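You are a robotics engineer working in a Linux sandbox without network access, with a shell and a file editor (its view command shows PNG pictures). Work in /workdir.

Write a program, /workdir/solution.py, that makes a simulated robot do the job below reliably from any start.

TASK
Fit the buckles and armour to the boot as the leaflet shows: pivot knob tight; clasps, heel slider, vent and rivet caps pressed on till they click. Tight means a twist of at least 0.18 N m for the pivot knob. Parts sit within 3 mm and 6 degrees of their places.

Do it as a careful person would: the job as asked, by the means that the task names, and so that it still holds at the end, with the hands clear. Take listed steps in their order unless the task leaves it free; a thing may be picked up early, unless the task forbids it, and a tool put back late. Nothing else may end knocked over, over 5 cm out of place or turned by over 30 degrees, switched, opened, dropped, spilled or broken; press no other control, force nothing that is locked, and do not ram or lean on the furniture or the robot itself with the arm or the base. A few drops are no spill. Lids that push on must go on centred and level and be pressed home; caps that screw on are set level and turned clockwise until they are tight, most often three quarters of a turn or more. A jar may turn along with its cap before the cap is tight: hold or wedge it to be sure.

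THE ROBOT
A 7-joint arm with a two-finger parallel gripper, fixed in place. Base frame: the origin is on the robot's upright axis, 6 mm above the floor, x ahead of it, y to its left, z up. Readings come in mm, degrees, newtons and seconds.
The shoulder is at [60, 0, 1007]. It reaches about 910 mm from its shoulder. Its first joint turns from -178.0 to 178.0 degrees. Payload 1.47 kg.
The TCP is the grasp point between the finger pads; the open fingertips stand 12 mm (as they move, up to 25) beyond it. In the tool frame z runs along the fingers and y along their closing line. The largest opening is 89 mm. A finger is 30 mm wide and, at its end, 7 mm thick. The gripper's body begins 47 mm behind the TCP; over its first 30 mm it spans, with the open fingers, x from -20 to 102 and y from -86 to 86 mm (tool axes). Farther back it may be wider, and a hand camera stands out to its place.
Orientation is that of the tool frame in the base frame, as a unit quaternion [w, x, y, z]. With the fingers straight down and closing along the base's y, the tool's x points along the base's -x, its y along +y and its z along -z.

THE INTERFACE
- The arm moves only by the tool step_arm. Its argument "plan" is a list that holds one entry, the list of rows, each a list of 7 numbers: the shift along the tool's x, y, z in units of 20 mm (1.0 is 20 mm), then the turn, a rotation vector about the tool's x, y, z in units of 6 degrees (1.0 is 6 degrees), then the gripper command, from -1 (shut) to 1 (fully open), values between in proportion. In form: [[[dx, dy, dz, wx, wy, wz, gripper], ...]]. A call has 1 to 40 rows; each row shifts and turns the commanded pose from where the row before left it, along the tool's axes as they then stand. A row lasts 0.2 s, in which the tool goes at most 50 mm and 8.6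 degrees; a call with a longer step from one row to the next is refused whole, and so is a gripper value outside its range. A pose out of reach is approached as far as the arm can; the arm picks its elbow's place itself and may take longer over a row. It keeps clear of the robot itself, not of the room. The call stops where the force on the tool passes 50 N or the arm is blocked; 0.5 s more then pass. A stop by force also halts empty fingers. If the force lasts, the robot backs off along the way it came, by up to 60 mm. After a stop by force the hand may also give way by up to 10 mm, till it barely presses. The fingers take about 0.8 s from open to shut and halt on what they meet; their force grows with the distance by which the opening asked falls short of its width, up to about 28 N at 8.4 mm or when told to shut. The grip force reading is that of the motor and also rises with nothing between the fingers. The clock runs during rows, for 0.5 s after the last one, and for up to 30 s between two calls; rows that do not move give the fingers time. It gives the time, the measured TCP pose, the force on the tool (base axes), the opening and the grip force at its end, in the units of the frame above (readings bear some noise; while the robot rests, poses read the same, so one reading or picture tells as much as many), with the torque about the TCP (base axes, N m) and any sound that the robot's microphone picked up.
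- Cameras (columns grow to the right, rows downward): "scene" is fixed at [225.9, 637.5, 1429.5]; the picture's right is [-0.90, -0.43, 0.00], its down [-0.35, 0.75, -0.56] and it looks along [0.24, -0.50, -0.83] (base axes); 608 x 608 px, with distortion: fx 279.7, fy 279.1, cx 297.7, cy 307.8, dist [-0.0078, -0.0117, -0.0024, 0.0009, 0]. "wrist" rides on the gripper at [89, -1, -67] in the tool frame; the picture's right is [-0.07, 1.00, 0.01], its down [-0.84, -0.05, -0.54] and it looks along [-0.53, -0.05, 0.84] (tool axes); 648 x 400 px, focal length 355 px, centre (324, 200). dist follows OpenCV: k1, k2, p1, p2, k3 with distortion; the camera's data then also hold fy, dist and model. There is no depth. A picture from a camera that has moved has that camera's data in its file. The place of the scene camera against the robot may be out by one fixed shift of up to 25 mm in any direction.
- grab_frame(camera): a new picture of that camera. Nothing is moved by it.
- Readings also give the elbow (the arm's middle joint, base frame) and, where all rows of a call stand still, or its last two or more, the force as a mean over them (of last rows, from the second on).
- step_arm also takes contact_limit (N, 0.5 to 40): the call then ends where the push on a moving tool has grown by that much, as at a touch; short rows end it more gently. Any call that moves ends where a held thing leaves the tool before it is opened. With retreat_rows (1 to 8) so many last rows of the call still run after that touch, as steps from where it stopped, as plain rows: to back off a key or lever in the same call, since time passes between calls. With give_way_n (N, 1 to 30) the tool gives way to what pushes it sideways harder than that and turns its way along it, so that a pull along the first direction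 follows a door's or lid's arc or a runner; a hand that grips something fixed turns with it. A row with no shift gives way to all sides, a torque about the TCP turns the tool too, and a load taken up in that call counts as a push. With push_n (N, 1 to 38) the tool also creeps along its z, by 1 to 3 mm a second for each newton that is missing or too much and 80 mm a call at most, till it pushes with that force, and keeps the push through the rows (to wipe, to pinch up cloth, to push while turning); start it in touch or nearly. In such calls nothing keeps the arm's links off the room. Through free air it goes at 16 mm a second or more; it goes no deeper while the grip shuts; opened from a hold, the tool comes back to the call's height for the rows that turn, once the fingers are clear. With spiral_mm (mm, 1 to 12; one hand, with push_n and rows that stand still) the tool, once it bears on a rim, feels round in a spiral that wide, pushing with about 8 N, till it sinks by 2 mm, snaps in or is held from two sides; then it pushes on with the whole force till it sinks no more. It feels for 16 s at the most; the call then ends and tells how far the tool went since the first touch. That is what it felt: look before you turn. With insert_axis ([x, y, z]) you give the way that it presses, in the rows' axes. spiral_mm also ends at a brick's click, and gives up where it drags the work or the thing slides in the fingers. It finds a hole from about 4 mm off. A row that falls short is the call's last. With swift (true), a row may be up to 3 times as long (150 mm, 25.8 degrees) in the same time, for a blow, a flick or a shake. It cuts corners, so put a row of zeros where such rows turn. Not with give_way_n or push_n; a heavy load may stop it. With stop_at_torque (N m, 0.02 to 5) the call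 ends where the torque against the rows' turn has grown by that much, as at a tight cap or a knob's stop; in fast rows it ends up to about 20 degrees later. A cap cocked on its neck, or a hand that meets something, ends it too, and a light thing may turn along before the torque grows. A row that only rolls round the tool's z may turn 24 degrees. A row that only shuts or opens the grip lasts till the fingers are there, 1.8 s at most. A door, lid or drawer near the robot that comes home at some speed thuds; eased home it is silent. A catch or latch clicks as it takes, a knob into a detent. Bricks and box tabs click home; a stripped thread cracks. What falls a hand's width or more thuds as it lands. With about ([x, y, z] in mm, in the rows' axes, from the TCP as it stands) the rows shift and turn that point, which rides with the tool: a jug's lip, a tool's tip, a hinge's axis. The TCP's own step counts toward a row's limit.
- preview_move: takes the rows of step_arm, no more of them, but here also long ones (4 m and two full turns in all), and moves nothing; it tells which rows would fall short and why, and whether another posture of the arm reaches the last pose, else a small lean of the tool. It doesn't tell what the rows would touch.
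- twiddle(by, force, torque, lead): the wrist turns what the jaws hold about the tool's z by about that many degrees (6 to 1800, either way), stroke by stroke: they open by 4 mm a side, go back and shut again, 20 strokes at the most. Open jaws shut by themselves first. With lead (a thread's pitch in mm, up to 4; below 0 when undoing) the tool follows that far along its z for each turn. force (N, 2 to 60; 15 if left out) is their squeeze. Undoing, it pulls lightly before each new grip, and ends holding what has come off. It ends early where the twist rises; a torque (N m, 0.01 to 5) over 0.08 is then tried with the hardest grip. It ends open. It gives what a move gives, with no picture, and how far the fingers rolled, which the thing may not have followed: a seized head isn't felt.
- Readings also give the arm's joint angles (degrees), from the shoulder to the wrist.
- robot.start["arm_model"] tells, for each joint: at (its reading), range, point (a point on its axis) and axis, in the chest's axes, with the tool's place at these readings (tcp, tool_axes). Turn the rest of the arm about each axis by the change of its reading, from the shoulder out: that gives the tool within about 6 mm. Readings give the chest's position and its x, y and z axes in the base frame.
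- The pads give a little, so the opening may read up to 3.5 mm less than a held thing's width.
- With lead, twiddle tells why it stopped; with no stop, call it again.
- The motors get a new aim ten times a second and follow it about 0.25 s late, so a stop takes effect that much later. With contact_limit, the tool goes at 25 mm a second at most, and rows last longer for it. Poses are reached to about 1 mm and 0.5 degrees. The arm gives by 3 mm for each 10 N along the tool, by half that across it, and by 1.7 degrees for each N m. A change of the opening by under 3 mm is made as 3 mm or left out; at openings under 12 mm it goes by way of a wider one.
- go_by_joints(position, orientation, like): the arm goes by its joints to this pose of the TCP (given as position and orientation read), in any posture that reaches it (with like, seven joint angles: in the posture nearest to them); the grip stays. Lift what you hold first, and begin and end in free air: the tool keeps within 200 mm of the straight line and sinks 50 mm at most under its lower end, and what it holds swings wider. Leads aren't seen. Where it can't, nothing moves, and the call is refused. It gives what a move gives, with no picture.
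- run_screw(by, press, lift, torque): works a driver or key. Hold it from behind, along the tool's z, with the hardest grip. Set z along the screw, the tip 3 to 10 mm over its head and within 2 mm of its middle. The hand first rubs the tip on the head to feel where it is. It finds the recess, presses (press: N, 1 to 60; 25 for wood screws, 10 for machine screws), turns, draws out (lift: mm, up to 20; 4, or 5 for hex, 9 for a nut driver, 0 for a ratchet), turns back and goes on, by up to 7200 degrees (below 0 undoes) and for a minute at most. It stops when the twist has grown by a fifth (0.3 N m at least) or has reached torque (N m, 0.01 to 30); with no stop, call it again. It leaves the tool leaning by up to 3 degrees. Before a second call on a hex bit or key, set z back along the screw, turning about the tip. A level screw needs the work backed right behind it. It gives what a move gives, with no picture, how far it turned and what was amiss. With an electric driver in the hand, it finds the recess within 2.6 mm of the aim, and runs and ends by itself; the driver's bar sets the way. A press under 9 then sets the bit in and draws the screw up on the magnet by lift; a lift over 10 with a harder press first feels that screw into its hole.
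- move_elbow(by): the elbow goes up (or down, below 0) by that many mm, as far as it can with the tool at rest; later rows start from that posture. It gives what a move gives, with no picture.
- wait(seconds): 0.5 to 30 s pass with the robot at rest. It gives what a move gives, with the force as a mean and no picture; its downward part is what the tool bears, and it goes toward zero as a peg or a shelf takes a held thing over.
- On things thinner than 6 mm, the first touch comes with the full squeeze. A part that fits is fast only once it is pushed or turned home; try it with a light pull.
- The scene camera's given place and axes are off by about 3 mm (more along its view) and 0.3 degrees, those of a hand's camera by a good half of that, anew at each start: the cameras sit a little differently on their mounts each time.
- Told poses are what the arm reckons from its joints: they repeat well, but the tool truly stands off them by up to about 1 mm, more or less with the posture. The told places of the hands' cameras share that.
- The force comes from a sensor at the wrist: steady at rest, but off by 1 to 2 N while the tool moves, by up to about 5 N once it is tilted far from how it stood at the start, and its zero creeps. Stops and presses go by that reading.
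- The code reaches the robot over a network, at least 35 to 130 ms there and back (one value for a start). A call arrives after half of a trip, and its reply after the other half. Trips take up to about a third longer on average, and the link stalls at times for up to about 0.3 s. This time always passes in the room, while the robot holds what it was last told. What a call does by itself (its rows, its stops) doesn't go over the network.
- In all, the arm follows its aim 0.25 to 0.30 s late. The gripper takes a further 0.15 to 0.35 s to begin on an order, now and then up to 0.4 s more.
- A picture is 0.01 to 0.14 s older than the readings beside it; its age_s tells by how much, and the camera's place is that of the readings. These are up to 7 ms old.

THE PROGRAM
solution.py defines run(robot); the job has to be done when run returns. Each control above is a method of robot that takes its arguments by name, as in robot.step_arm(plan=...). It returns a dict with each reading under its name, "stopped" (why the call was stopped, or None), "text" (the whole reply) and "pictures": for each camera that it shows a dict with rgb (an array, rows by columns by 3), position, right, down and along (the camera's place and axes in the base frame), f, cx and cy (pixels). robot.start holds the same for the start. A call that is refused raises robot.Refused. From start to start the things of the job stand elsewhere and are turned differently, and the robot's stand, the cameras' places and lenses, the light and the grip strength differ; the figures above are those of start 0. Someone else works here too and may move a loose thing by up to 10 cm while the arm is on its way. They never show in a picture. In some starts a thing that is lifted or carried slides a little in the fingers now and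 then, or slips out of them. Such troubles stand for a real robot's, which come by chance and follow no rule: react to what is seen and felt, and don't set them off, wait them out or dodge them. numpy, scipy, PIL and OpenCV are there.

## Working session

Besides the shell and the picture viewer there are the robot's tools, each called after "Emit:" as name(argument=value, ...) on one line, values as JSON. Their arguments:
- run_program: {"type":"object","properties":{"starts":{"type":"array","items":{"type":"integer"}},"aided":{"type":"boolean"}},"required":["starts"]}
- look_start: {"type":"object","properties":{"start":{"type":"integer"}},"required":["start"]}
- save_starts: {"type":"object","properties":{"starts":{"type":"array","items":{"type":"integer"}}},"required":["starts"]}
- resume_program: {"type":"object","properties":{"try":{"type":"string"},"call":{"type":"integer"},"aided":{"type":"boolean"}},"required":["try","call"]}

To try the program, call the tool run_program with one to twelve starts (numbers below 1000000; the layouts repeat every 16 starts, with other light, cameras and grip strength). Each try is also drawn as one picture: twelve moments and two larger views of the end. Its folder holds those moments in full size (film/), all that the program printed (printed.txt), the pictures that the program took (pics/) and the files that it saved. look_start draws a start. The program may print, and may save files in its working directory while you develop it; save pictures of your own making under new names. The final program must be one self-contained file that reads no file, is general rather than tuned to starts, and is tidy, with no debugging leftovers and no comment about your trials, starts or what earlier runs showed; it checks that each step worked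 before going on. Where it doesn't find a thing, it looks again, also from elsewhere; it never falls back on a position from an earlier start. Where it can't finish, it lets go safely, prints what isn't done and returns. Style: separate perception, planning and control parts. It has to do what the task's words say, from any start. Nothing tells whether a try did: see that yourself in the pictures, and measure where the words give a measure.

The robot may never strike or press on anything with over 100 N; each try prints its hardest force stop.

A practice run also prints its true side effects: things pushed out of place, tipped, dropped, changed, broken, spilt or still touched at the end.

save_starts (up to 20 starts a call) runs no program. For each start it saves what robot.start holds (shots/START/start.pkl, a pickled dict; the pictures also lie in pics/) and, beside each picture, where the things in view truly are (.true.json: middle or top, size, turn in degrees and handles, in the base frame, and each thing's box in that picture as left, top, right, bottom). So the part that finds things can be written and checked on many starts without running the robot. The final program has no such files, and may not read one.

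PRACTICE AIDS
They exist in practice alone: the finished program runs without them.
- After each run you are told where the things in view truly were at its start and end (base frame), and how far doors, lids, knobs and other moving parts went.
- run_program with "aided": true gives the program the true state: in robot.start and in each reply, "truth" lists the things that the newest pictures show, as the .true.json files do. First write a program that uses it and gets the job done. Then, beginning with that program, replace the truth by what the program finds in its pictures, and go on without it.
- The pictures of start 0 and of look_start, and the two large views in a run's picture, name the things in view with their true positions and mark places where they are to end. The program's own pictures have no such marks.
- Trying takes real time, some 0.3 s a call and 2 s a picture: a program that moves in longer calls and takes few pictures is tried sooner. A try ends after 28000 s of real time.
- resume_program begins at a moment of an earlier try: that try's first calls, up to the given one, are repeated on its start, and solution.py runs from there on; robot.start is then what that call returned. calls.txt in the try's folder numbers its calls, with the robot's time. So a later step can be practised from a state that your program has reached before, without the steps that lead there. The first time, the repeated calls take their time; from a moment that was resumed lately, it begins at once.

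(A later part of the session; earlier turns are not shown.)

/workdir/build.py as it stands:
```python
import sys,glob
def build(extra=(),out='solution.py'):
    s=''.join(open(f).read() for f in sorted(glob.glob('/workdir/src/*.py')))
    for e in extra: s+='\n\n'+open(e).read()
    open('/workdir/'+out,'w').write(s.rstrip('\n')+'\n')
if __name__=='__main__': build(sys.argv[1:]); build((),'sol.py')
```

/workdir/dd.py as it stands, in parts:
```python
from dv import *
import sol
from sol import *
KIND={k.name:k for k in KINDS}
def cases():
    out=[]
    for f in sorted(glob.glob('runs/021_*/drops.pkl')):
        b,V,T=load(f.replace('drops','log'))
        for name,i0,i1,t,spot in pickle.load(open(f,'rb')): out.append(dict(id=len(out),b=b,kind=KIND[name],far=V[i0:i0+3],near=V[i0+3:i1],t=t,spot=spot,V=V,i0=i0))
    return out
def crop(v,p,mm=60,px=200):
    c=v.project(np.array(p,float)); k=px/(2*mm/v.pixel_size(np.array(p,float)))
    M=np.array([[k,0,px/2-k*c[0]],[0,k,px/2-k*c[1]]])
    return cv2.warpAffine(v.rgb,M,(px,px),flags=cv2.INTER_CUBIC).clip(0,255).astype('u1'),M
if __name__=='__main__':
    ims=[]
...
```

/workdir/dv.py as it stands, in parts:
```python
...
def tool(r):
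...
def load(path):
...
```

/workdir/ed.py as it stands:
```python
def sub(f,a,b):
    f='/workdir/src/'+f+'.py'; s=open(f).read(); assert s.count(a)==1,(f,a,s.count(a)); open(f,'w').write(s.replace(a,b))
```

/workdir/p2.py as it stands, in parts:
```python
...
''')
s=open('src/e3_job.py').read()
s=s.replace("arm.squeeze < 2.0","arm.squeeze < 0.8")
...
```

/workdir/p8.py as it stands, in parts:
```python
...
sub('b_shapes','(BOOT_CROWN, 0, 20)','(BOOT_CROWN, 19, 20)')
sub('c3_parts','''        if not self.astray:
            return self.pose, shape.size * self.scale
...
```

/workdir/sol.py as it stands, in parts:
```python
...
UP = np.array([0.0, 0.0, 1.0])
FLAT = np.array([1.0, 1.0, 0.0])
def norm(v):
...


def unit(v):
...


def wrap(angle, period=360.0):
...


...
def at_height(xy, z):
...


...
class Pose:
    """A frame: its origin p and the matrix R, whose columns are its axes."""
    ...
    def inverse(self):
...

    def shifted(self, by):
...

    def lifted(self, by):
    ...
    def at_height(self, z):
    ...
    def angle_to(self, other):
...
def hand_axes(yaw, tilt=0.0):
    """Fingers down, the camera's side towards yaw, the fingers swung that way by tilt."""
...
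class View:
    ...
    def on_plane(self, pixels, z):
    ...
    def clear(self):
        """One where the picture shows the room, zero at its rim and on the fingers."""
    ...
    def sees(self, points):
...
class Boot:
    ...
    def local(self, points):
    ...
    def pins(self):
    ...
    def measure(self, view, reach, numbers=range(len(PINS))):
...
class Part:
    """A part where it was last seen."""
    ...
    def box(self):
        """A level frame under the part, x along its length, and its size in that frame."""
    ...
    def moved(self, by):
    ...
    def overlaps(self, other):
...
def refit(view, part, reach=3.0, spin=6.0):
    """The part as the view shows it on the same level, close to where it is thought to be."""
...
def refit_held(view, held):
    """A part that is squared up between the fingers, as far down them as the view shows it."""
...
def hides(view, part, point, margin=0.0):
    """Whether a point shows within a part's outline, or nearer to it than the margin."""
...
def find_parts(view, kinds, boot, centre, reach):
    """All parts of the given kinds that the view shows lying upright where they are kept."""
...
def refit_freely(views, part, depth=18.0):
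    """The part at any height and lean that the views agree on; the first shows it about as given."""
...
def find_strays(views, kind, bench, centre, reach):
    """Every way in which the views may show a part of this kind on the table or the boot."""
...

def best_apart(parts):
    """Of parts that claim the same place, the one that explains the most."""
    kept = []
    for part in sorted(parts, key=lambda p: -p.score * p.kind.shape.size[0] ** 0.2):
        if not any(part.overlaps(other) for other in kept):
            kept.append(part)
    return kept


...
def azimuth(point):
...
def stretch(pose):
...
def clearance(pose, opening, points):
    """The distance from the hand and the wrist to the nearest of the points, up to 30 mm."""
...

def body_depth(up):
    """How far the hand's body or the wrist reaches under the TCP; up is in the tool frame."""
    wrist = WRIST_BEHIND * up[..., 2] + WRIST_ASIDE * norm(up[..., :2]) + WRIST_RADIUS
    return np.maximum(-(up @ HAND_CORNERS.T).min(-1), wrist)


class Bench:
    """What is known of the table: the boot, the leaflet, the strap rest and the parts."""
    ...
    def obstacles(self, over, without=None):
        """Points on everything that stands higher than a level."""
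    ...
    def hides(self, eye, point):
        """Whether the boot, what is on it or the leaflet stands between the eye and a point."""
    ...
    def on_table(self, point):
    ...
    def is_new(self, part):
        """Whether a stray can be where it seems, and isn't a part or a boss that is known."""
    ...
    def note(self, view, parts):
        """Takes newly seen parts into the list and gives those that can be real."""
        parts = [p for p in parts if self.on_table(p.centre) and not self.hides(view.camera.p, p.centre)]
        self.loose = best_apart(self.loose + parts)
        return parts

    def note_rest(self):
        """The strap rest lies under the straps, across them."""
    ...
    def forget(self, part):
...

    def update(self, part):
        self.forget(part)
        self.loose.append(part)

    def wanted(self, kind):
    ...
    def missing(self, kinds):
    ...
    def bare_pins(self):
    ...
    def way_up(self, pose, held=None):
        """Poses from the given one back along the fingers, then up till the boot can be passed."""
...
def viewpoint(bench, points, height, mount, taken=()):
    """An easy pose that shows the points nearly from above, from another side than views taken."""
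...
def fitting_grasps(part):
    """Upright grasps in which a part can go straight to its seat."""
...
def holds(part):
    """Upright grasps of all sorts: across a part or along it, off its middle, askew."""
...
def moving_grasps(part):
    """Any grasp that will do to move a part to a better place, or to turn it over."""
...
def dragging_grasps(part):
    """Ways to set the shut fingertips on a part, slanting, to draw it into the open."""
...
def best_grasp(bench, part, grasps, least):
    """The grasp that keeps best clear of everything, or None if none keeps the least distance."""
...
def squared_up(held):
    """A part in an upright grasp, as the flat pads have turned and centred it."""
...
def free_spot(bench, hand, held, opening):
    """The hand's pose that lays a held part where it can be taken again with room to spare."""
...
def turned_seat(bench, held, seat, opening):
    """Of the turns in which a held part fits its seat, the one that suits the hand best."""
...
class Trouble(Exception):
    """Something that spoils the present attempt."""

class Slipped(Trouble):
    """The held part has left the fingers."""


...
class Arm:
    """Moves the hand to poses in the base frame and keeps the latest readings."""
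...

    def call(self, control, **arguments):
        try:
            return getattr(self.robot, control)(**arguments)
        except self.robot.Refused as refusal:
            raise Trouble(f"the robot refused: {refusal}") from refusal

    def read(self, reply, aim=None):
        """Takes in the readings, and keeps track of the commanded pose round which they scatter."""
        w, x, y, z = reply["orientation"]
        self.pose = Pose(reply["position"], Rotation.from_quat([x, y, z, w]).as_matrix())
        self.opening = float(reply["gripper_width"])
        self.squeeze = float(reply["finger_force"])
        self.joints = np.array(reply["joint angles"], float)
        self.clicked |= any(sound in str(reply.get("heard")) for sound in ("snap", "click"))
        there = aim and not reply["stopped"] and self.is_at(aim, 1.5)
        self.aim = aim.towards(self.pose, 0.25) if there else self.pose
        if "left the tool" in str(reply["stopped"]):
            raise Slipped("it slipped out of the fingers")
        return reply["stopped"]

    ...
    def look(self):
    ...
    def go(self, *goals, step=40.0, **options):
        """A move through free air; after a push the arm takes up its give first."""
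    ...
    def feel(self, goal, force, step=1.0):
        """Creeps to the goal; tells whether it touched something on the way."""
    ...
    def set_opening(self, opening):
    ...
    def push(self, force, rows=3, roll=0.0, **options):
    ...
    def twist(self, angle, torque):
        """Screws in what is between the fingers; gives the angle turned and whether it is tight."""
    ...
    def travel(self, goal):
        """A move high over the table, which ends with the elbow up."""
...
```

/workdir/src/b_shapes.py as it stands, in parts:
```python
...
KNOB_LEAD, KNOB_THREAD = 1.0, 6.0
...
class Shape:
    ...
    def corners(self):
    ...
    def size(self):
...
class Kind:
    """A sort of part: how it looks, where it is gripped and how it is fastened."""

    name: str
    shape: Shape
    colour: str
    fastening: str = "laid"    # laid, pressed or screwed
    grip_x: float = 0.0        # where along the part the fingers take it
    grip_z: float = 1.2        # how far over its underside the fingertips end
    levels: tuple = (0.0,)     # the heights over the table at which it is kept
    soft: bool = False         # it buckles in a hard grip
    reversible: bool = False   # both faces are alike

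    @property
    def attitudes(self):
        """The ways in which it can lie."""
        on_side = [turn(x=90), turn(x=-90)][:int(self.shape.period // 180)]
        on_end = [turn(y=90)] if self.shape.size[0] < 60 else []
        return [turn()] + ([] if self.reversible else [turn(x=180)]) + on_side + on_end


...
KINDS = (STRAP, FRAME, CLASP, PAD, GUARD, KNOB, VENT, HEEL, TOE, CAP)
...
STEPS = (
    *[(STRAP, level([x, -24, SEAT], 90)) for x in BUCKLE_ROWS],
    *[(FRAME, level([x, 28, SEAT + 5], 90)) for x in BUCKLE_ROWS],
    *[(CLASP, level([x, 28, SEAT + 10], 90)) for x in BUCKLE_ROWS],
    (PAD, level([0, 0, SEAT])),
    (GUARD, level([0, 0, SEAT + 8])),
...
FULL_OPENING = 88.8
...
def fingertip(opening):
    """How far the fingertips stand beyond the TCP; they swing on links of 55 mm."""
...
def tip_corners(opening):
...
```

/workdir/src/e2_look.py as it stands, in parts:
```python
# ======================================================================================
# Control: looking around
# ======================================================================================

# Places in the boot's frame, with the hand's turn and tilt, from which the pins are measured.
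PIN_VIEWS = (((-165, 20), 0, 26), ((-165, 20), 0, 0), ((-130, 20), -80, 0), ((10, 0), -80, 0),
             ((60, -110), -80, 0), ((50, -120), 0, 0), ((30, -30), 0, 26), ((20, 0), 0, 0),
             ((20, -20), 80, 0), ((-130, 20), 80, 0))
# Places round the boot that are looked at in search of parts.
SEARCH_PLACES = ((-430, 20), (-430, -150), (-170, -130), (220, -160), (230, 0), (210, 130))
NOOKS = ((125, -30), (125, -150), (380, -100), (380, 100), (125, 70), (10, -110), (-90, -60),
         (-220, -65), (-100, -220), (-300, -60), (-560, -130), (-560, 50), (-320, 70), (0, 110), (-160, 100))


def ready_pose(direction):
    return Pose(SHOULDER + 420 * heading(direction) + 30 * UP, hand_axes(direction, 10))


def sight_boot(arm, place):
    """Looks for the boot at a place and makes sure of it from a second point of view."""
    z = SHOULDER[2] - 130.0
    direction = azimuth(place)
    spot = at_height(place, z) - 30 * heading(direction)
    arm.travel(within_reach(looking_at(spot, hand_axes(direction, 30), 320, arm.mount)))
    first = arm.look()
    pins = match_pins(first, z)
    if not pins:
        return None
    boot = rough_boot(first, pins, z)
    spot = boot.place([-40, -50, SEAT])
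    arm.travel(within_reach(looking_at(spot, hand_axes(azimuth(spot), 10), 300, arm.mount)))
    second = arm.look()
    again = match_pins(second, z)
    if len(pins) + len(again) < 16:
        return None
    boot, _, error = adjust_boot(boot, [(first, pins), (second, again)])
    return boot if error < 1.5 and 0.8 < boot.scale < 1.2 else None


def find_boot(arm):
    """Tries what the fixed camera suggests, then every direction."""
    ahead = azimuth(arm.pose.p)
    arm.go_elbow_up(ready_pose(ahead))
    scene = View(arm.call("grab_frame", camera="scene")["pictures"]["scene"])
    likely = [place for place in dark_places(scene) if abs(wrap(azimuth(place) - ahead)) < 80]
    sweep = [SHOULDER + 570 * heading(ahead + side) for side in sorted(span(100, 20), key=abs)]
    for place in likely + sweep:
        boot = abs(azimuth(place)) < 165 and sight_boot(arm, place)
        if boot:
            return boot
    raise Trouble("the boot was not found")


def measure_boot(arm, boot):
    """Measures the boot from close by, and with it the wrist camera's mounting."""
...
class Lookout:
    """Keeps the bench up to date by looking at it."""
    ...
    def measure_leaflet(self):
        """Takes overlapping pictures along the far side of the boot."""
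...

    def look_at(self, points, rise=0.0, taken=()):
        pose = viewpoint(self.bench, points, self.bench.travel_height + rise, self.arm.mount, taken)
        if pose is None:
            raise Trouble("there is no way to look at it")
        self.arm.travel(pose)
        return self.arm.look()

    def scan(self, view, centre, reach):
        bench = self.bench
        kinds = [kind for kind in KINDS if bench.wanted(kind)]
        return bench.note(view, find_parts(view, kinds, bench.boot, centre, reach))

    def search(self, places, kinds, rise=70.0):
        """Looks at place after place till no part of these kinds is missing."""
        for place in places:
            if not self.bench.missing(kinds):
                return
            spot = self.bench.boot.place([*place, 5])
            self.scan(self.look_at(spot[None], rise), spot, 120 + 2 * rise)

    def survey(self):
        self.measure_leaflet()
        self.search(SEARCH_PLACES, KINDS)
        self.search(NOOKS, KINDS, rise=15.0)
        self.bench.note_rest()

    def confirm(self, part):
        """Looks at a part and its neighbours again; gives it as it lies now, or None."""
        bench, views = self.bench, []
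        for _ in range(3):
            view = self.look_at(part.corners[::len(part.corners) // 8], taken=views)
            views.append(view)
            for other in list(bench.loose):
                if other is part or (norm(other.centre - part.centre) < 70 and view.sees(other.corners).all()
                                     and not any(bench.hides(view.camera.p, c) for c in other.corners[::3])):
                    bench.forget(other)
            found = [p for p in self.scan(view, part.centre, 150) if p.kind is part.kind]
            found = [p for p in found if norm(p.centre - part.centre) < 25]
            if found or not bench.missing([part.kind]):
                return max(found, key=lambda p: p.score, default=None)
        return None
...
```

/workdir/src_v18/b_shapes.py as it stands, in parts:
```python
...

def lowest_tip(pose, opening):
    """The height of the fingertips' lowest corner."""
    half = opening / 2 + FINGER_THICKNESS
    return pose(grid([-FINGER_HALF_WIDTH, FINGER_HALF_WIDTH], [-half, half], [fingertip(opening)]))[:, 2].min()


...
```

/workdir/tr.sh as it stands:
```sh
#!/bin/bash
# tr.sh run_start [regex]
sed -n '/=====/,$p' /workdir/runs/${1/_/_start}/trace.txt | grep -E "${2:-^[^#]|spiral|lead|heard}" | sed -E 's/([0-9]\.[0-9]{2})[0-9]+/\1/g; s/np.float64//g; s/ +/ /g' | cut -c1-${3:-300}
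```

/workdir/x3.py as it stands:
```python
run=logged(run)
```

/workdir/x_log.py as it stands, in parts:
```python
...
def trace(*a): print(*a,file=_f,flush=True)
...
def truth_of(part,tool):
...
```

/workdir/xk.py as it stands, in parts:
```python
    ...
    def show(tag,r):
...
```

```bash
cd /workdir && cp -r src src_v22 && python3 - <<'EOF'
from ed import sub
import re
# ---- e2: Lookout
s=open('src/e2_look.py').read()
i=s.index('    def look_at(self')
s=s[:i]+'''    def look_at(self, points, rise=0.0, taken=()):
        pose = viewpoint(self.bench, points, self.bench.travel_height + rise, self.arm.mount, taken)
        if pose:
            self.arm.travel(pose)
        return self.arm.look()

    def look_round(self, point, rise=10.0):
        """Three views of a point, from different sides."""
        views = []
        for _ in range(3):
            views.append(self.look_at(point[None], rise, views))
        return views

    def scan(self, view, centre, reach):
        bench = self.bench
        kinds = [kind for kind in KINDS if bench.wanted(kind)]
        return bench.note(view, find_parts(view, kinds, bench.boot, centre, reach))

    def search(self, kinds):
        """Looks at place after place till no part of these kinds is missing."""
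        for places, rise in ((OPEN_PLACES, 70.0), (NOOKS, 15.0)):
            for place in places:
                if self.bench.missing(kinds):
                    spot = self.bench.boot.place([*place, 5])
                    self.scan(self.look_at(spot[None], rise), spot, 120 + 2 * rise)

    def survey(self):
        self.measure_leaflet()
        self.search(KINDS)
        self.bench.note_rest()

    def confirm(self, part):
        """Looks at a part and its neighbours again; gives it as it lies now, or None."""
        bench, views = self.bench, []
        bench.forget(part)
        for _ in range(3):
            views.append(self.look_at(part.corners[::len(part.corners) // 8], taken=views))
            bench.forget_shown(views[-1], part.centre, 70)
            found = [other for other in self.scan(views[-1], part.centre, 150)
                     if other.kind is part.kind and norm(other.centre - part.centre) < 25]
            if found or not bench.missing([part.kind]):
                return max(found, key=lambda other: other.score, default=None)
        return None

    def examine(self, part):
        """Looks from several sides how a stray lies; gives it as it lies, or None."""
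        self.bench.forget(part)
        views = self.look_round(part.centre)
        for stray in likely_strays(views, part.kind, self.bench, part.centre, 45.0, part.pose.upper_side)[:1]:
            stray = settled(views, stray, self.bench.boot)
            self.bench.update(stray)
            return stray
        return None

    def hunt(self, kind, near):
        """Looks for a part that may lie anywhere and on any side, beginning near a point."""
        boot = self.bench.boot
        near = at_height(near, boot.table + 60)
        spots = boot.place(at_height(OPEN_PLACES + BYWAYS, 60))
        for spot in [near] + sorted(spots, key=lambda other: norm(other - near)):
            guesses = likely_strays(self.look_round(spot, 40.0), kind, self.bench, spot, 200.0)
            if any(self.examine(guess) for guess in guesses[:3]):
                return

    def locate(self, kind):
        """A loose part of this kind, just seen."""
        bench = self.bench
        for _ in range(6):
            if not bench.known(kind):
                self.search([kind])
            if not bench.known(kind):
                self.hunt(kind, bench.boot.pose.p)
            if not bench.known(kind):
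                break
            known = bench.known(kind)[0]
            part = self.examine(known) if known.astray else self.confirm(known)
            if part:
                return part
            if bench.missing([kind]):
                self.hunt(kind, known.centre)
        raise NotFound(f"no {kind.name} was found")


'''
s=s.replace('SEARCH_PLACES','OPEN_PLACES').replace('''(-320, 70), (0, 110), (-160, 100))
''','''(-320, 70), (0, 110), (-160, 100))
BYWAYS = ((-170, 60), (40, -70), (20, 90), (380, 0), (-560, -40))
''').replace('raise Trouble("the boot was not found")','raise NotFound("the boot was not found")')
open('src/e2_look.py','w').write(s)

sub('e1_arm','''class Slipped(Trouble):
    """The held part has left the fingers."""
''','''class NotFound(Trouble):
    """A thing has been looked for everywhere, in vain."""
''')
sub('e1_arm','raise Slipped(','raise Trouble(')
sub('e1_arm','''    def call(self''','''    @property
    def is_gripping(self):
        return self.opening > 3.0 and self.squeeze > 1.0

    def call(self''')
sub('c3_parts','''def best_apart(parts):''','''def likely_strays(views, kind, bench, centre, reach, upper_side=UP):
    """The strays that aren't known yet, best first; in doubt they lie with the given side up."""
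    parts = [replace(part, score=part.score + 0.04 * (part.pose.upper_side @ upper_side > 0))
             for part in find_strays(views, kind, bench, centre, reach)
             if norm((part.centre - centre) * FLAT) < 1.3 * reach and bench.is_new(part)]
    return best_apart([part for part in parts if part.score > 0.42])


def settled(views, stray, boot):
    """A stray as an ordinary part, if it lies upright where such parts are kept."""
    if stray.pose.tilt > 15:
        return stray
    parts = [part for view in views for part in find_parts(view, [stray.kind], boot, stray.centre, 90)
             if norm(part.centre - stray.centre) < 2.5]
    return max(parts, key=lambda part: part.score, default=stray)


def best_apart(parts):''')
sub('d_plan','''        parts = [p for p in parts if self.on_table(p.centre) and not self.hides(view.camera.p, p.centre)]
''','''        parts = [part for part in parts if self.on_table(part.centre) and not self.hides(view.camera.p, part.centre)
                 and not any(other.astray and other.overlaps(part) for other in self.loose)]
''')
sub('d_plan','''    def update(self, part):''','''    def forget_shown(self, view, centre, reach):
        """Forgets the parts near a point that a new view would show whole."""
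        self.loose = [part for part in self.loose
                      if part.astray or norm(part.centre - centre) > reach or not view.sees(part.corners).all()
                      or any(self.hides(view.camera.p, corner) for corner in part.corners[::3])]

    def update(self, part):''')
sub('d_plan','''def body_depth(up):''','''def lowest_tip(pose, opening):
    return float(pose(tip_corners(opening))[:, 2].min())


def body_depth(up):''')

open('src/e3_job.py','w').write('''# ======================================================================================
# Control: fetching parts
# ======================================================================================

SOFT_SQUEEZES = np.array([1.8, 2.4, 3.0])    # by this much the opening falls short of a soft part's width
RELEASE = 8.0                                # by this much the fingers open to let go


class Picker:
    """Takes parts off the table and lays them back."""

    def __init__(self, arm, bench, lookout):
        self.arm, self.bench, self.lookout = arm, bench, lookout
        self.held = None    # the part that was taken and isn't accounted for yet, in the tool frame

    def rise(self):
        self.arm.go(*self.bench.way_up(self.arm.aim, self.held))

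    def come_down(self, pose, short=1):
        """Goes over everything and down towards a pose, but for the last stretches of the way."""
        *way, top = self.bench.way_up(pose, self.held)
        self.arm.travel(top)
        self.arm.go(top, *way[short:][::-1])

    def approach(self, part, grasp):
        """Brings the open hand close to a part; gives the part as it shows from there."""
        self.arm.set_opening(grasp.opening)
        self.come_down(grasp.pose(part, 1.0))
        seen = refit(self.arm.look(), part)
        if seen.score < 0.3:
            raise Trouble("it is no longer where it was")
        return seen

    def grip(self, part, grasp):
        """Feels for the surface beside the part, and shuts the fingers just over it."""
        arm, (frame, size) = self.arm, part.box
        arm.go(grasp.pose(part, 1.0) @ Pose([0, 0, -25]))
        arm.go(grasp.pose(part, 3.0), step=4.0, contact_limit=4.0)
        touched = arm.feel(arm.aim.lifted(frame.p[2] - 4 - lowest_tip(arm.aim, arm.opening)), 2.5)
        surface = lowest_tip(arm.pose, arm.opening) - frame.p[2] if touched else 0.0
        if surface > max(3.5, 0.55 * size[2] * part.astray):
            raise Trouble("the fingers met something")
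        arm.go(grasp.pose(part, surface + grasp.tips))
        for opening in grasp.width - SOFT_SQUEEZES if part.kind.soft else [0.0]:
            arm.set_opening(opening)
            if arm.is_gripping and arm.opening > 0.6 * size[:2].min():
                return
            arm.set_opening(grasp.opening)
        raise Trouble("the fingers missed it")

    def take(self, part, grasp):
        self.bench.failed_grips.append(grasp.pose(part, 1.0))
        part = self.approach(part, grasp)
        self.grip(part, grasp)
        self.bench.failed_grips.pop()
        self.bench.forget(part)
        self.held = part.moved(self.arm.pose.inverse())
        self.rise()

    def let_go(self):
        self.arm.set_opening(self.arm.opening + RELEASE)

    def touch_down(self, pose):
        self.come_down(pose)
        if not self.arm.feel(pose.lifted(4), 3.0, step=3.0):
            self.arm.feel(pose.lifted(-3), 3.0)

    def put_down(self):
        """Lays the held part on a free place of the table, as nearly upright as the grip allows."""
        arm = self.arm
        spot = free_spot(self.bench, arm.pose, self.held, arm.opening + RELEASE)
        if spot is None:
            raise Trouble("there is no room to lay it down")
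        self.touch_down(spot)
        self.let_go()
        self.bench.update(replace(self.held.moved(arm.pose), score=1.0))
        self.held = None
        self.rise()

    def drag(self, part):
        """Draws a part out of a corner with the shut fingertips."""
        arm, top = self.arm, part.moved(Pose(part.box[1] * UP))
        grasp = best_grasp(self.bench, top, dragging_grasps(top), 2.0)
        if grasp is None:
            self.bench.failed_grips.clear()
            raise Trouble("the hand can't get at it")
        self.bench.failed_grips.append(grasp.pose(top, 1.0))
        arm.set_opening(0.0)
        self.touch_down(grasp.pose(top, 0.0))
        pressed, away = arm.aim.lifted(-1.5), -45 * unit(arm.aim.R[:, 2] * FLAT)
        arm.go(pressed, pressed.shifted(away), step=4.0)
        self.bench.forget(part)
        self.bench.update(replace(part.moved(Pose(away / 2)), astray=True))
        self.rise()

    def fetch(self, kind):
        """Ends with a part of this kind upright in the hand, moving or turning it first if need be."""
        for _ in range(7):
            part = self.lookout.locate(kind)
            direct = not part.astray and best_grasp(self.bench, part, fitting_grasps(part), 4.0)
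            grasp = direct or best_grasp(self.bench, part, moving_grasps(part), 2.0)
            if not grasp:
                self.drag(part)
                continue
            self.take(part, grasp)
            if direct and abs(self.arm.opening - grasp.width) < 1.5 + kind.soft:
                self.held = squared_up(self.held)
                return
            self.held.astray |= bool(direct)
            self.put_down()
        raise Trouble("it could not be taken upright")

    def empty_hand(self):
        """Gets the hand clear, and lays down what it holds."""
        self.rise()
        if self.held and self.arm.is_gripping:
            self.held.astray = True
            self.put_down()

    def recover(self):
        """Empties the hand, and finds a part that has got away."""
        self.empty_hand()
        if self.held:
            kind, self.held = self.held.kind, None
            self.arm.set_opening(FULL_OPENING)
            self.lookout.hunt(kind, self.arm.pose.p)


# ======================================================================================
# Control: fitting parts
# ======================================================================================

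HOME = 2.0           # a part that stops nearer than this over its seat is on its pins
PRESS = 38.0
KNOB_TORQUE = 0.26   # N m; tight is 0.18
ATTEMPTS = 8


def lies_on(seen, part):
    return seen.score > 0.3 and norm(seen.centre - part.centre) < 2.2 and seen.pose.angle_to(part.pose) < 4.5


class Fitter:
    """Brings parts to their seats, fastens them and checks them."""

    def __init__(self, arm, bench):
        self.arm, self.bench = arm, bench
        self.lookout = Lookout(arm, bench)
        self.picker = Picker(arm, bench, self.lookout)
        self.drifts = []    # places on the boot, each with how far off the arm's readings were there

    def drift(self, view, seat):
        """By how much the bare pins near a seat show off their places."""
        boot, held = self.bench.boot, self.picker.held.moved(view.tool)
        bare = [n for n in self.bench.bare_pins() if not hides(view, held, boot.pins[n], 6.0)]
        offsets = [view.on_plane(pixel, boot.pins[n, 2]) - boot.pins[n]
                   for n, pixel in boot.measure(view, 2.0, bare).items()]
        offsets = [offset for offset in offsets if norm(offset) < 1.8]
        if offsets:
            self.drifts.insert(0, (seat.p, np.median(offsets, axis=0)))
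        return min(self.drifts, key=lambda d: norm(d[0] - seat.p), default=(None, np.zeros(3)))[1]

    def line_up(self, seat):
        """Looks at the held part and the pins; gives the hand's pose with the part at home."""
        arm, held = self.arm, self.picker.held
        hover = (seat @ held.pose.inverse()) @ Pose([-25, 0, -42])
        arm.travel(hover.at_height(max(hover.p[2], self.bench.travel_height)))
        arm.go(hover)
        view = arm.look()
        seen = refit_held(view, held)
        if seen.score < 0.2:
            raise Trouble("it has shifted in the fingers")
        if seen.score > 0.45 and 1.0 < seen.pose.p[2] - held.pose.p[2] < 5.0:
            self.picker.held = held = seen
        return (seat @ held.pose.inverse()).shifted(self.drift(view, seat))

    def gap(self, goal):
        return self.arm.pose.p[2] - goal.p[2]

    def set_on(self, goal):
        """Lowers the held part over its pins, feeling round for them if it stops on their heads."""
        arm, kind = self.arm, self.picker.held.kind
        arm.go(goal.lifted(42), goal.lifted(31))
        arm.clicked = False
        arm.feel(goal.lifted(-5), 3.0 if kind.soft else 6.0)
        if kind.fastening == "screwed":
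            arm.push(4.0, rows=8, roll=150.0)
        elif kind.fastening == "pressed" and not arm.clicked:
            arm.push(PRESS, spiral_mm=3)
        for _ in range(2):
            if kind.fastening == "laid" and self.gap(goal) > HOME:
                arm.push(10.0, spiral_mm=3)
        if self.gap(goal) > {"laid": HOME, "pressed": 3.0, "screwed": 9.0}[kind.fastening] and not arm.clicked:
            raise Trouble("it does not go over its pins")
        self.picker.let_go()

    def press_top(self, part, force):
        """Presses on the middle of a part with the shut fingertips."""
        arm = self.arm
        top = part.pose(part.kind.shape.size * part.scale * UP) + fingertip(0.0) * UP
        touch = min((Pose(top, hand_axes(part.pose.yaw + flip)) for flip in (0, 180)), key=strain)
        self.picker.rise()
        arm.set_opening(0.0)
        self.picker.touch_down(touch)
        arm.push(force, rows=8)
        arm.go(touch.lifted(30))

    def is_seated(self, part):
        """Looks whether the part lies on its seat; in doubt, also from other sides."""
        self.arm.go(self.arm.aim.at_height(part.pose.p[2] + 77))
        if lies_on(refit(self.arm.look().halved, part.on_pins, reach=2.0, spin=4.0), part):
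            return True
        self.picker.rise()
        return lies_on(refit_freely(self.lookout.look_round(part.centre), part.on_pins, depth=6.0), part)

    def settle(self, part):
        if self.is_seated(part):
            return True
        self.press_top(part, 8.0)
        return self.is_seated(part)

    def click(self, part):
        for _ in range(3):
            if not self.arm.clicked:
                self.press_top(part, PRESS)
        return self.arm.clicked

    def tighten(self, part):
        """Turns the knob till it is tight, following it down its thread."""
        grasp = replace(fitting_grasps(part)[0], yaw=azimuth(part.centre) - part.pose.yaw)
        home, gap = grasp.pose(part, grasp.tips), KNOB_THREAD
        self.arm.go(home.lifted(gap))
        for _ in range(8):
            self.arm.feel(home.lifted(max(gap - 1.0, 0.0)), 12.0, step=5.0)
            angle, tight = self.arm.twist(720, KNOB_TORQUE)
            gap -= KNOB_LEAD * angle / 360
            if tight:
                return self.is_seated(part)
        return False

    def attempt(self, kind, place):
        picker = self.picker
        picker.fetch(kind)
        seat = turned_seat(self.bench, picker.held, self.bench.seat(place), self.arm.opening + RELEASE)
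        self.set_on(self.line_up(seat))
        part = Part(kind, seat, self.bench.boot.scale)
        fasten = {"laid": self.settle, "pressed": self.click, "screwed": self.tighten}[kind.fastening]
        if not fasten(part):
            raise Trouble("it is not home on its seat")
        self.bench.fitted.append(part)
        picker.held = None

    def fit(self, kind, place):
        for _ in range(ATTEMPTS):
            try:
                self.picker.recover()
                self.attempt(kind, place)
                return
            except NotFound:
                raise
            except Trouble as trouble:
                print(f"{kind.name}: {trouble}")
        raise Trouble(f"the {kind.name} would not go on")

    def withdraw(self):
        """Leaves the hand empty and clear of everything."""
        for _ in range(3):
            try:
                self.picker.empty_hand()
                return
            except Trouble as trouble:
                print(f"withdrawing: {trouble}")


def run(robot):
    fitter, undone = None, list(STEPS)
    try:
        arm = Arm(robot)
        fitter = Fitter(arm, Bench(measure_boot(arm, find_boot(arm))))
        fitter.lookout.survey()
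        while undone:
            fitter.fit(*undone[0])
            undone.pop(0)
        print("All parts are fitted.")
    except Trouble as trouble:
        print(f"Stopped, as {trouble}. Not fitted: {', '.join(kind.name for kind, _ in undone)}.")
    if fitter:
        fitter.withdraw()
''')
EOF
cat >> x_log.py <<'EOF'
def spy(name,show,cls=None):
    f=getattr(cls,name) if cls else globals()[name]
    def g(*a,**k):
        t=time.process_time(); r=f(*a,**k); G['dt']=time.process_time()-t
        who=sys._getframe(1).f_code.co_name; show(who,r,*a); return r
    g.__code__=g.__code__.replace(co_name=name)
    setattr(cls,name,g) if cls else globals().__setitem__(name,g)
def ps(p,b=None):
    t=[t for t in TRUTH.get('now',[]) if t['name']==p.kind.name and norm(t['centre']-p.centre)<22]
    return '[%s %.2f t%d %s%s%s]'%(p.kind.name[-5:],p.score,p.pose.tilt,G['boot'].local(p.centre).round().astype(int).tolist(),' A' if p.astray else '',' T d%.1f t%d'%(norm(t[0]['centre']-p.centre),t[0]['tilt']) if t else '')
def _refit(who,r,view,part,*a):
    if who=='approach': trace('near',round(r.score,2),r.pose.p-part.pose.p,ps(r))
    if who=='is_seated': trace('check',round(r.score,2),(r.pose.p-part.pose.p)@view.tool.R,round(wrap(r.pose.yaw-part.pose.yaw),2),truth_of(part,view.tool))
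spy('refit',_refit)
spy('measure_boot',lambda w,r,*a:G.update(boot=r))
spy('refit_freely',lambda w,r,v,p,*a: w=='is_seated' and trace('second',round(r.score,2),r.centre-p.centre,round(r.pose.angle_to(p.pose),1)))
spy('refit_held',lambda w,r,v,h: trace('hover',round(r.score,2),h.pose.p,round(r.pose.p[2]-h.pose.p[2],2),truth_of(h.moved(v.tool),v.tool)))
spy('best_grasp',lambda w,g,b,p,gs,least: least<4 and trace('move',w,ps(p),g and 'y%d%+d t%d l%d a%d w%d c%.0f'%(g.yaw,g.skew,g.tilt,g.lean,g.along,g.width,clearance(g.pose(p,1),g.opening,b.obstacles(p.box[0].p[2],p))),'%.0fs'%G['dt']))
spy('likely_strays',lambda w,r,v,k,b,c,*a: trace('strays',w,b.boot.local(c).round(),*map(ps,r[:4]),'%.0fs'%G['dt']))
spy('settled',lambda w,r,*a: trace('settled',ps(r)))
spy('survey',lambda w,r,s: trace('survey',len(s.bench.leaflet),*[ps(p) for k in KINDS for p in s.bench.loose if p.kind is k]),Lookout)
spy('gap',lambda w,r,s,goal: trace('gap',goal.inverse()(s.arm.pose.p)),Fitter)
spy('drift',lambda w,r,s,v,*a: trace('drift',(r@v.tool.R)[:2],len(s.drifts)),Fitter)
spy('grip',lambda w,r,s,p,g: trace('grip',round(s.arm.opening-g.width,2),s.arm.squeeze,'tips',round(lowest_tip(s.arm.pose,s.arm.opening)-p.box[0].p[2],1)),Picker)
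_fit=Fitter.fit
def fit(self,kind,place): trace('=====',kind.name); return _fit(self,kind,place)
Fitter.fit=fit
_print=print
def print(*a): trace('TROUBLE',*a); _print(' '.join(map(str,a))[:90])
EOF
python3 build.py x_log.py x3.py && python3 -c "import solution" && ./tr.sh 020_5 '=====|^grip' | grep -A3 pad; cat t7.py | head -30
```

```text
===== ankle pad
grip -0.60 3.4
===== ankle guard
grip -15.05 27.1
from t6 import *
S={};XY=[]
for i in sorted(DATA):
    b,V,T=load(i)
    for t in T:
        k,P=truth_pose(t,b)
        if not k: continue
        XY.append([*b.pose.inverse()(P.p)[:2],KINDS.index(k)])
        for v in V[1:]:
            if not v.sees(P(k.shape.corners*b.scale)).all(): continue
            q=b.pose.inverse()(P.p+np.linspace(0,1,60)[:,None]*(v.camera.p-P.p))/b.scale
            if ((q[:,2]<130)&(q[:,0]>-335)&(q[:,0]<135)&(q[:,1]<90)&((q[:,1]>-75)|((q[:,0]>5)&(q[:,1]>-225)))).any(): continue
            P2,g=fit_pose([v],k.shape,b.scale,P,[0,1,5] if k.shape.period else [0,1])
            top=k.shape.rings[1]; c=top.mean(0); pts=np.vstack([c+(top-c)*f for f in (.6,.75,.85)])
            body=np.median(sample(v.tone,v.project(P2(pts*b.scale))),0); ring=np.median(sample(v.tone,v.project(P2((top+unit(top-c)*16)*b.scale))),0)
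            S.setdefault(k.name,[]).append([g,norm(P2.p-P.p),body[0]-body[1],body[1]-body[2],(body-ring).mean(),(body-ring)[2],ring[0]-ring[1],ring[1]-ring[2]])
for n,a in S.items():
    a=np.percentile(a,[2,50,98],axis=0); print(n[:12].ljust(12),' | '.join(' '.join(f'{x:5.2f}' for x in c) for c in a.T))
XY=np.array(XY); G=np.full((19,60),' ')
for x,y,k in XY: G[int((220-y)/26),int((x+620)/20)]='sfcpgkvhtr'[int(k)]
for r in range(19): print(str(220-26*r).rjust(4),''.join(G[r]))
print(XY.min(0),XY.max(0))
```

```bash
cd /workdir && python3 - <<'EOF'
from ed import sub
sub('e3_job','''    def settle(self, part):
        if self.is_seated(part):
            return True
        self.press_top(part, 8.0)
        return self.is_seated(part)

''','')
sub('e3_job','"laid": self.settle','"laid": self.is_seated')
sub('e3_job','def press_top(self, part, force):','def press_top(self, part):')
sub('e3_job','arm.push(force, rows=8)','arm.push(PRESS, rows=8)')
sub('e3_job','self.press_top(part, PRESS)','self.press_top(part)')
sub('e3_job','''    def come_down(self, pose, short=1):
        """Goes over everything and down towards a pose, but for the last stretches of the way."""
        *way, top = self.bench.way_up(pose, self.held)
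        self.arm.travel(top)
        self.arm.go(top, *way[short:][::-1])
''','''    def come_down(self, pose):
        """Goes over everything and down towards a pose, but for the last stretch."""
        way = self.bench.way_up(pose, self.held)[::-1]
        self.arm.travel(way[0])
        self.arm.go(way[0], *way[1:-1])
''')
EOF
python3 build.py x_log.py x3.py && python3 -c "import solution" && cat > t26.py <<'EOF'
from dd import *
import time,sys
for r in sys.argv[1:]:
    b,V,T=load('runs/%s/log.pkl'%r.replace('_','_start')); B=Bench(b); t0=time.time(); n=0; TT={}
    for v in V:
        if v.tag.startswith('confirm'): break
        if v.tag.startswith('search'):
            n+=1
            for t in v.log['truth']: TT[tuple(t['centre'])]=t
            pl=(OPEN_PLACES+NOOKS)[n-1]; B.note(v,find_parts(v,KINDS,b,b.place([*pl,5]),260 if n<7 else 150))
    print(r,n,'%.0fs'%(time.time()-t0),[k.name for k in B.missing(KINDS)],' '.join('%s %.2f d%.0f'%(p.kind.name[-5:],p.score,min([norm(t['centre']-p.centre) for t in TT.values() if t['name']==p.kind.name],default=999)) for k in KINDS for p in B.loose if p.kind is k))
EOF
python3 t26.py 020_5 020_8
```

```text
020_5 0 0s ['ratchet strap', 'buckle frame', 'buckle clasp', 'ankle pad', 'ankle guard', 'pivot knob', 'air vent', 'heel slider', 'toe slider', 'rivet cap'] 
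020_8 0 0s ['ratchet strap', 'buckle frame', 'buckle clasp', 'ankle pad', 'ankle guard', 'pivot knob', 'air vent', 'heel slider', 'toe slider', 'rivet cap'] 
```

```bash
cd /workdir && python3 - <<'EOF'
import pickle
L=pickle.load(open('runs/020_start5/log.pkl','rb')); print([l['tag'] for l in L[:30]])
EOF
```

```text
['__init__/_l', 'sight_boot/_l', 'sight_boot/_l', 'measure_boot/_l', 'measure_boot/_l', 'measure_boot/_l', 'measure_boot/_l', 'measure_boot/_l', 'measure_boot/_l', 'measure_boot/_l', 'measure_boot/_l', 'measure_boot/_l', 'measure_boot/_l', 'measure_leaflet/_l', 'measure_leaflet/_l', 'measure_leaflet/_l', 'look_at/_l', 'look_at/_l', 'look_at/_l', 'look_at/_l', 'look_at/_l', 'look_at/_l', 'look_at/_l', 'approach/_l', 'line_up/_l', 'is_seated/_l', 'look_at/_l', 'approach/_l', 'line_up/_l', 'is_seated/_l']
```

```bash
cd /workdir && sed -i "s/v.tag.startswith('confirm')/v.tag.startswith('approach') or n==6/; s/v.tag.startswith('search')/v.tag.startswith('look_at')/" t26.py && python3 t26.py 020_5 020_8
```

```text
020_5 6 18s [] strap 0.92 d1 strap 0.92 d1 strap 0.91 d0 strap 0.44 d25 strap 0.35 d465 frame 0.94 d1 frame 0.91 d1 frame 0.77 d1 clasp 0.79 d0 clasp 0.76 d1 clasp 0.75 d1 e pad 0.91 d1 guard 0.87 d1  knob 0.96 d1  vent 0.73 d1 lider 0.82 d2 lider 0.90 d1 t cap 0.97 d1 t cap 0.82 d1
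020_8 6 14s [] strap 0.93 d1 strap 0.92 d1 strap 0.91 d1 strap 0.36 d325 frame 0.92 d1 frame 0.92 d1 frame 0.80 d1 clasp 0.67 d2 clasp 0.67 d2 clasp 0.60 d6 e pad 0.85 d2 guard 0.92 d1  knob 0.89 d1  vent 0.74 d1 lider 0.72 d1 lider 0.94 d1 t cap 0.94 d1 t cap 0.75 d1
```

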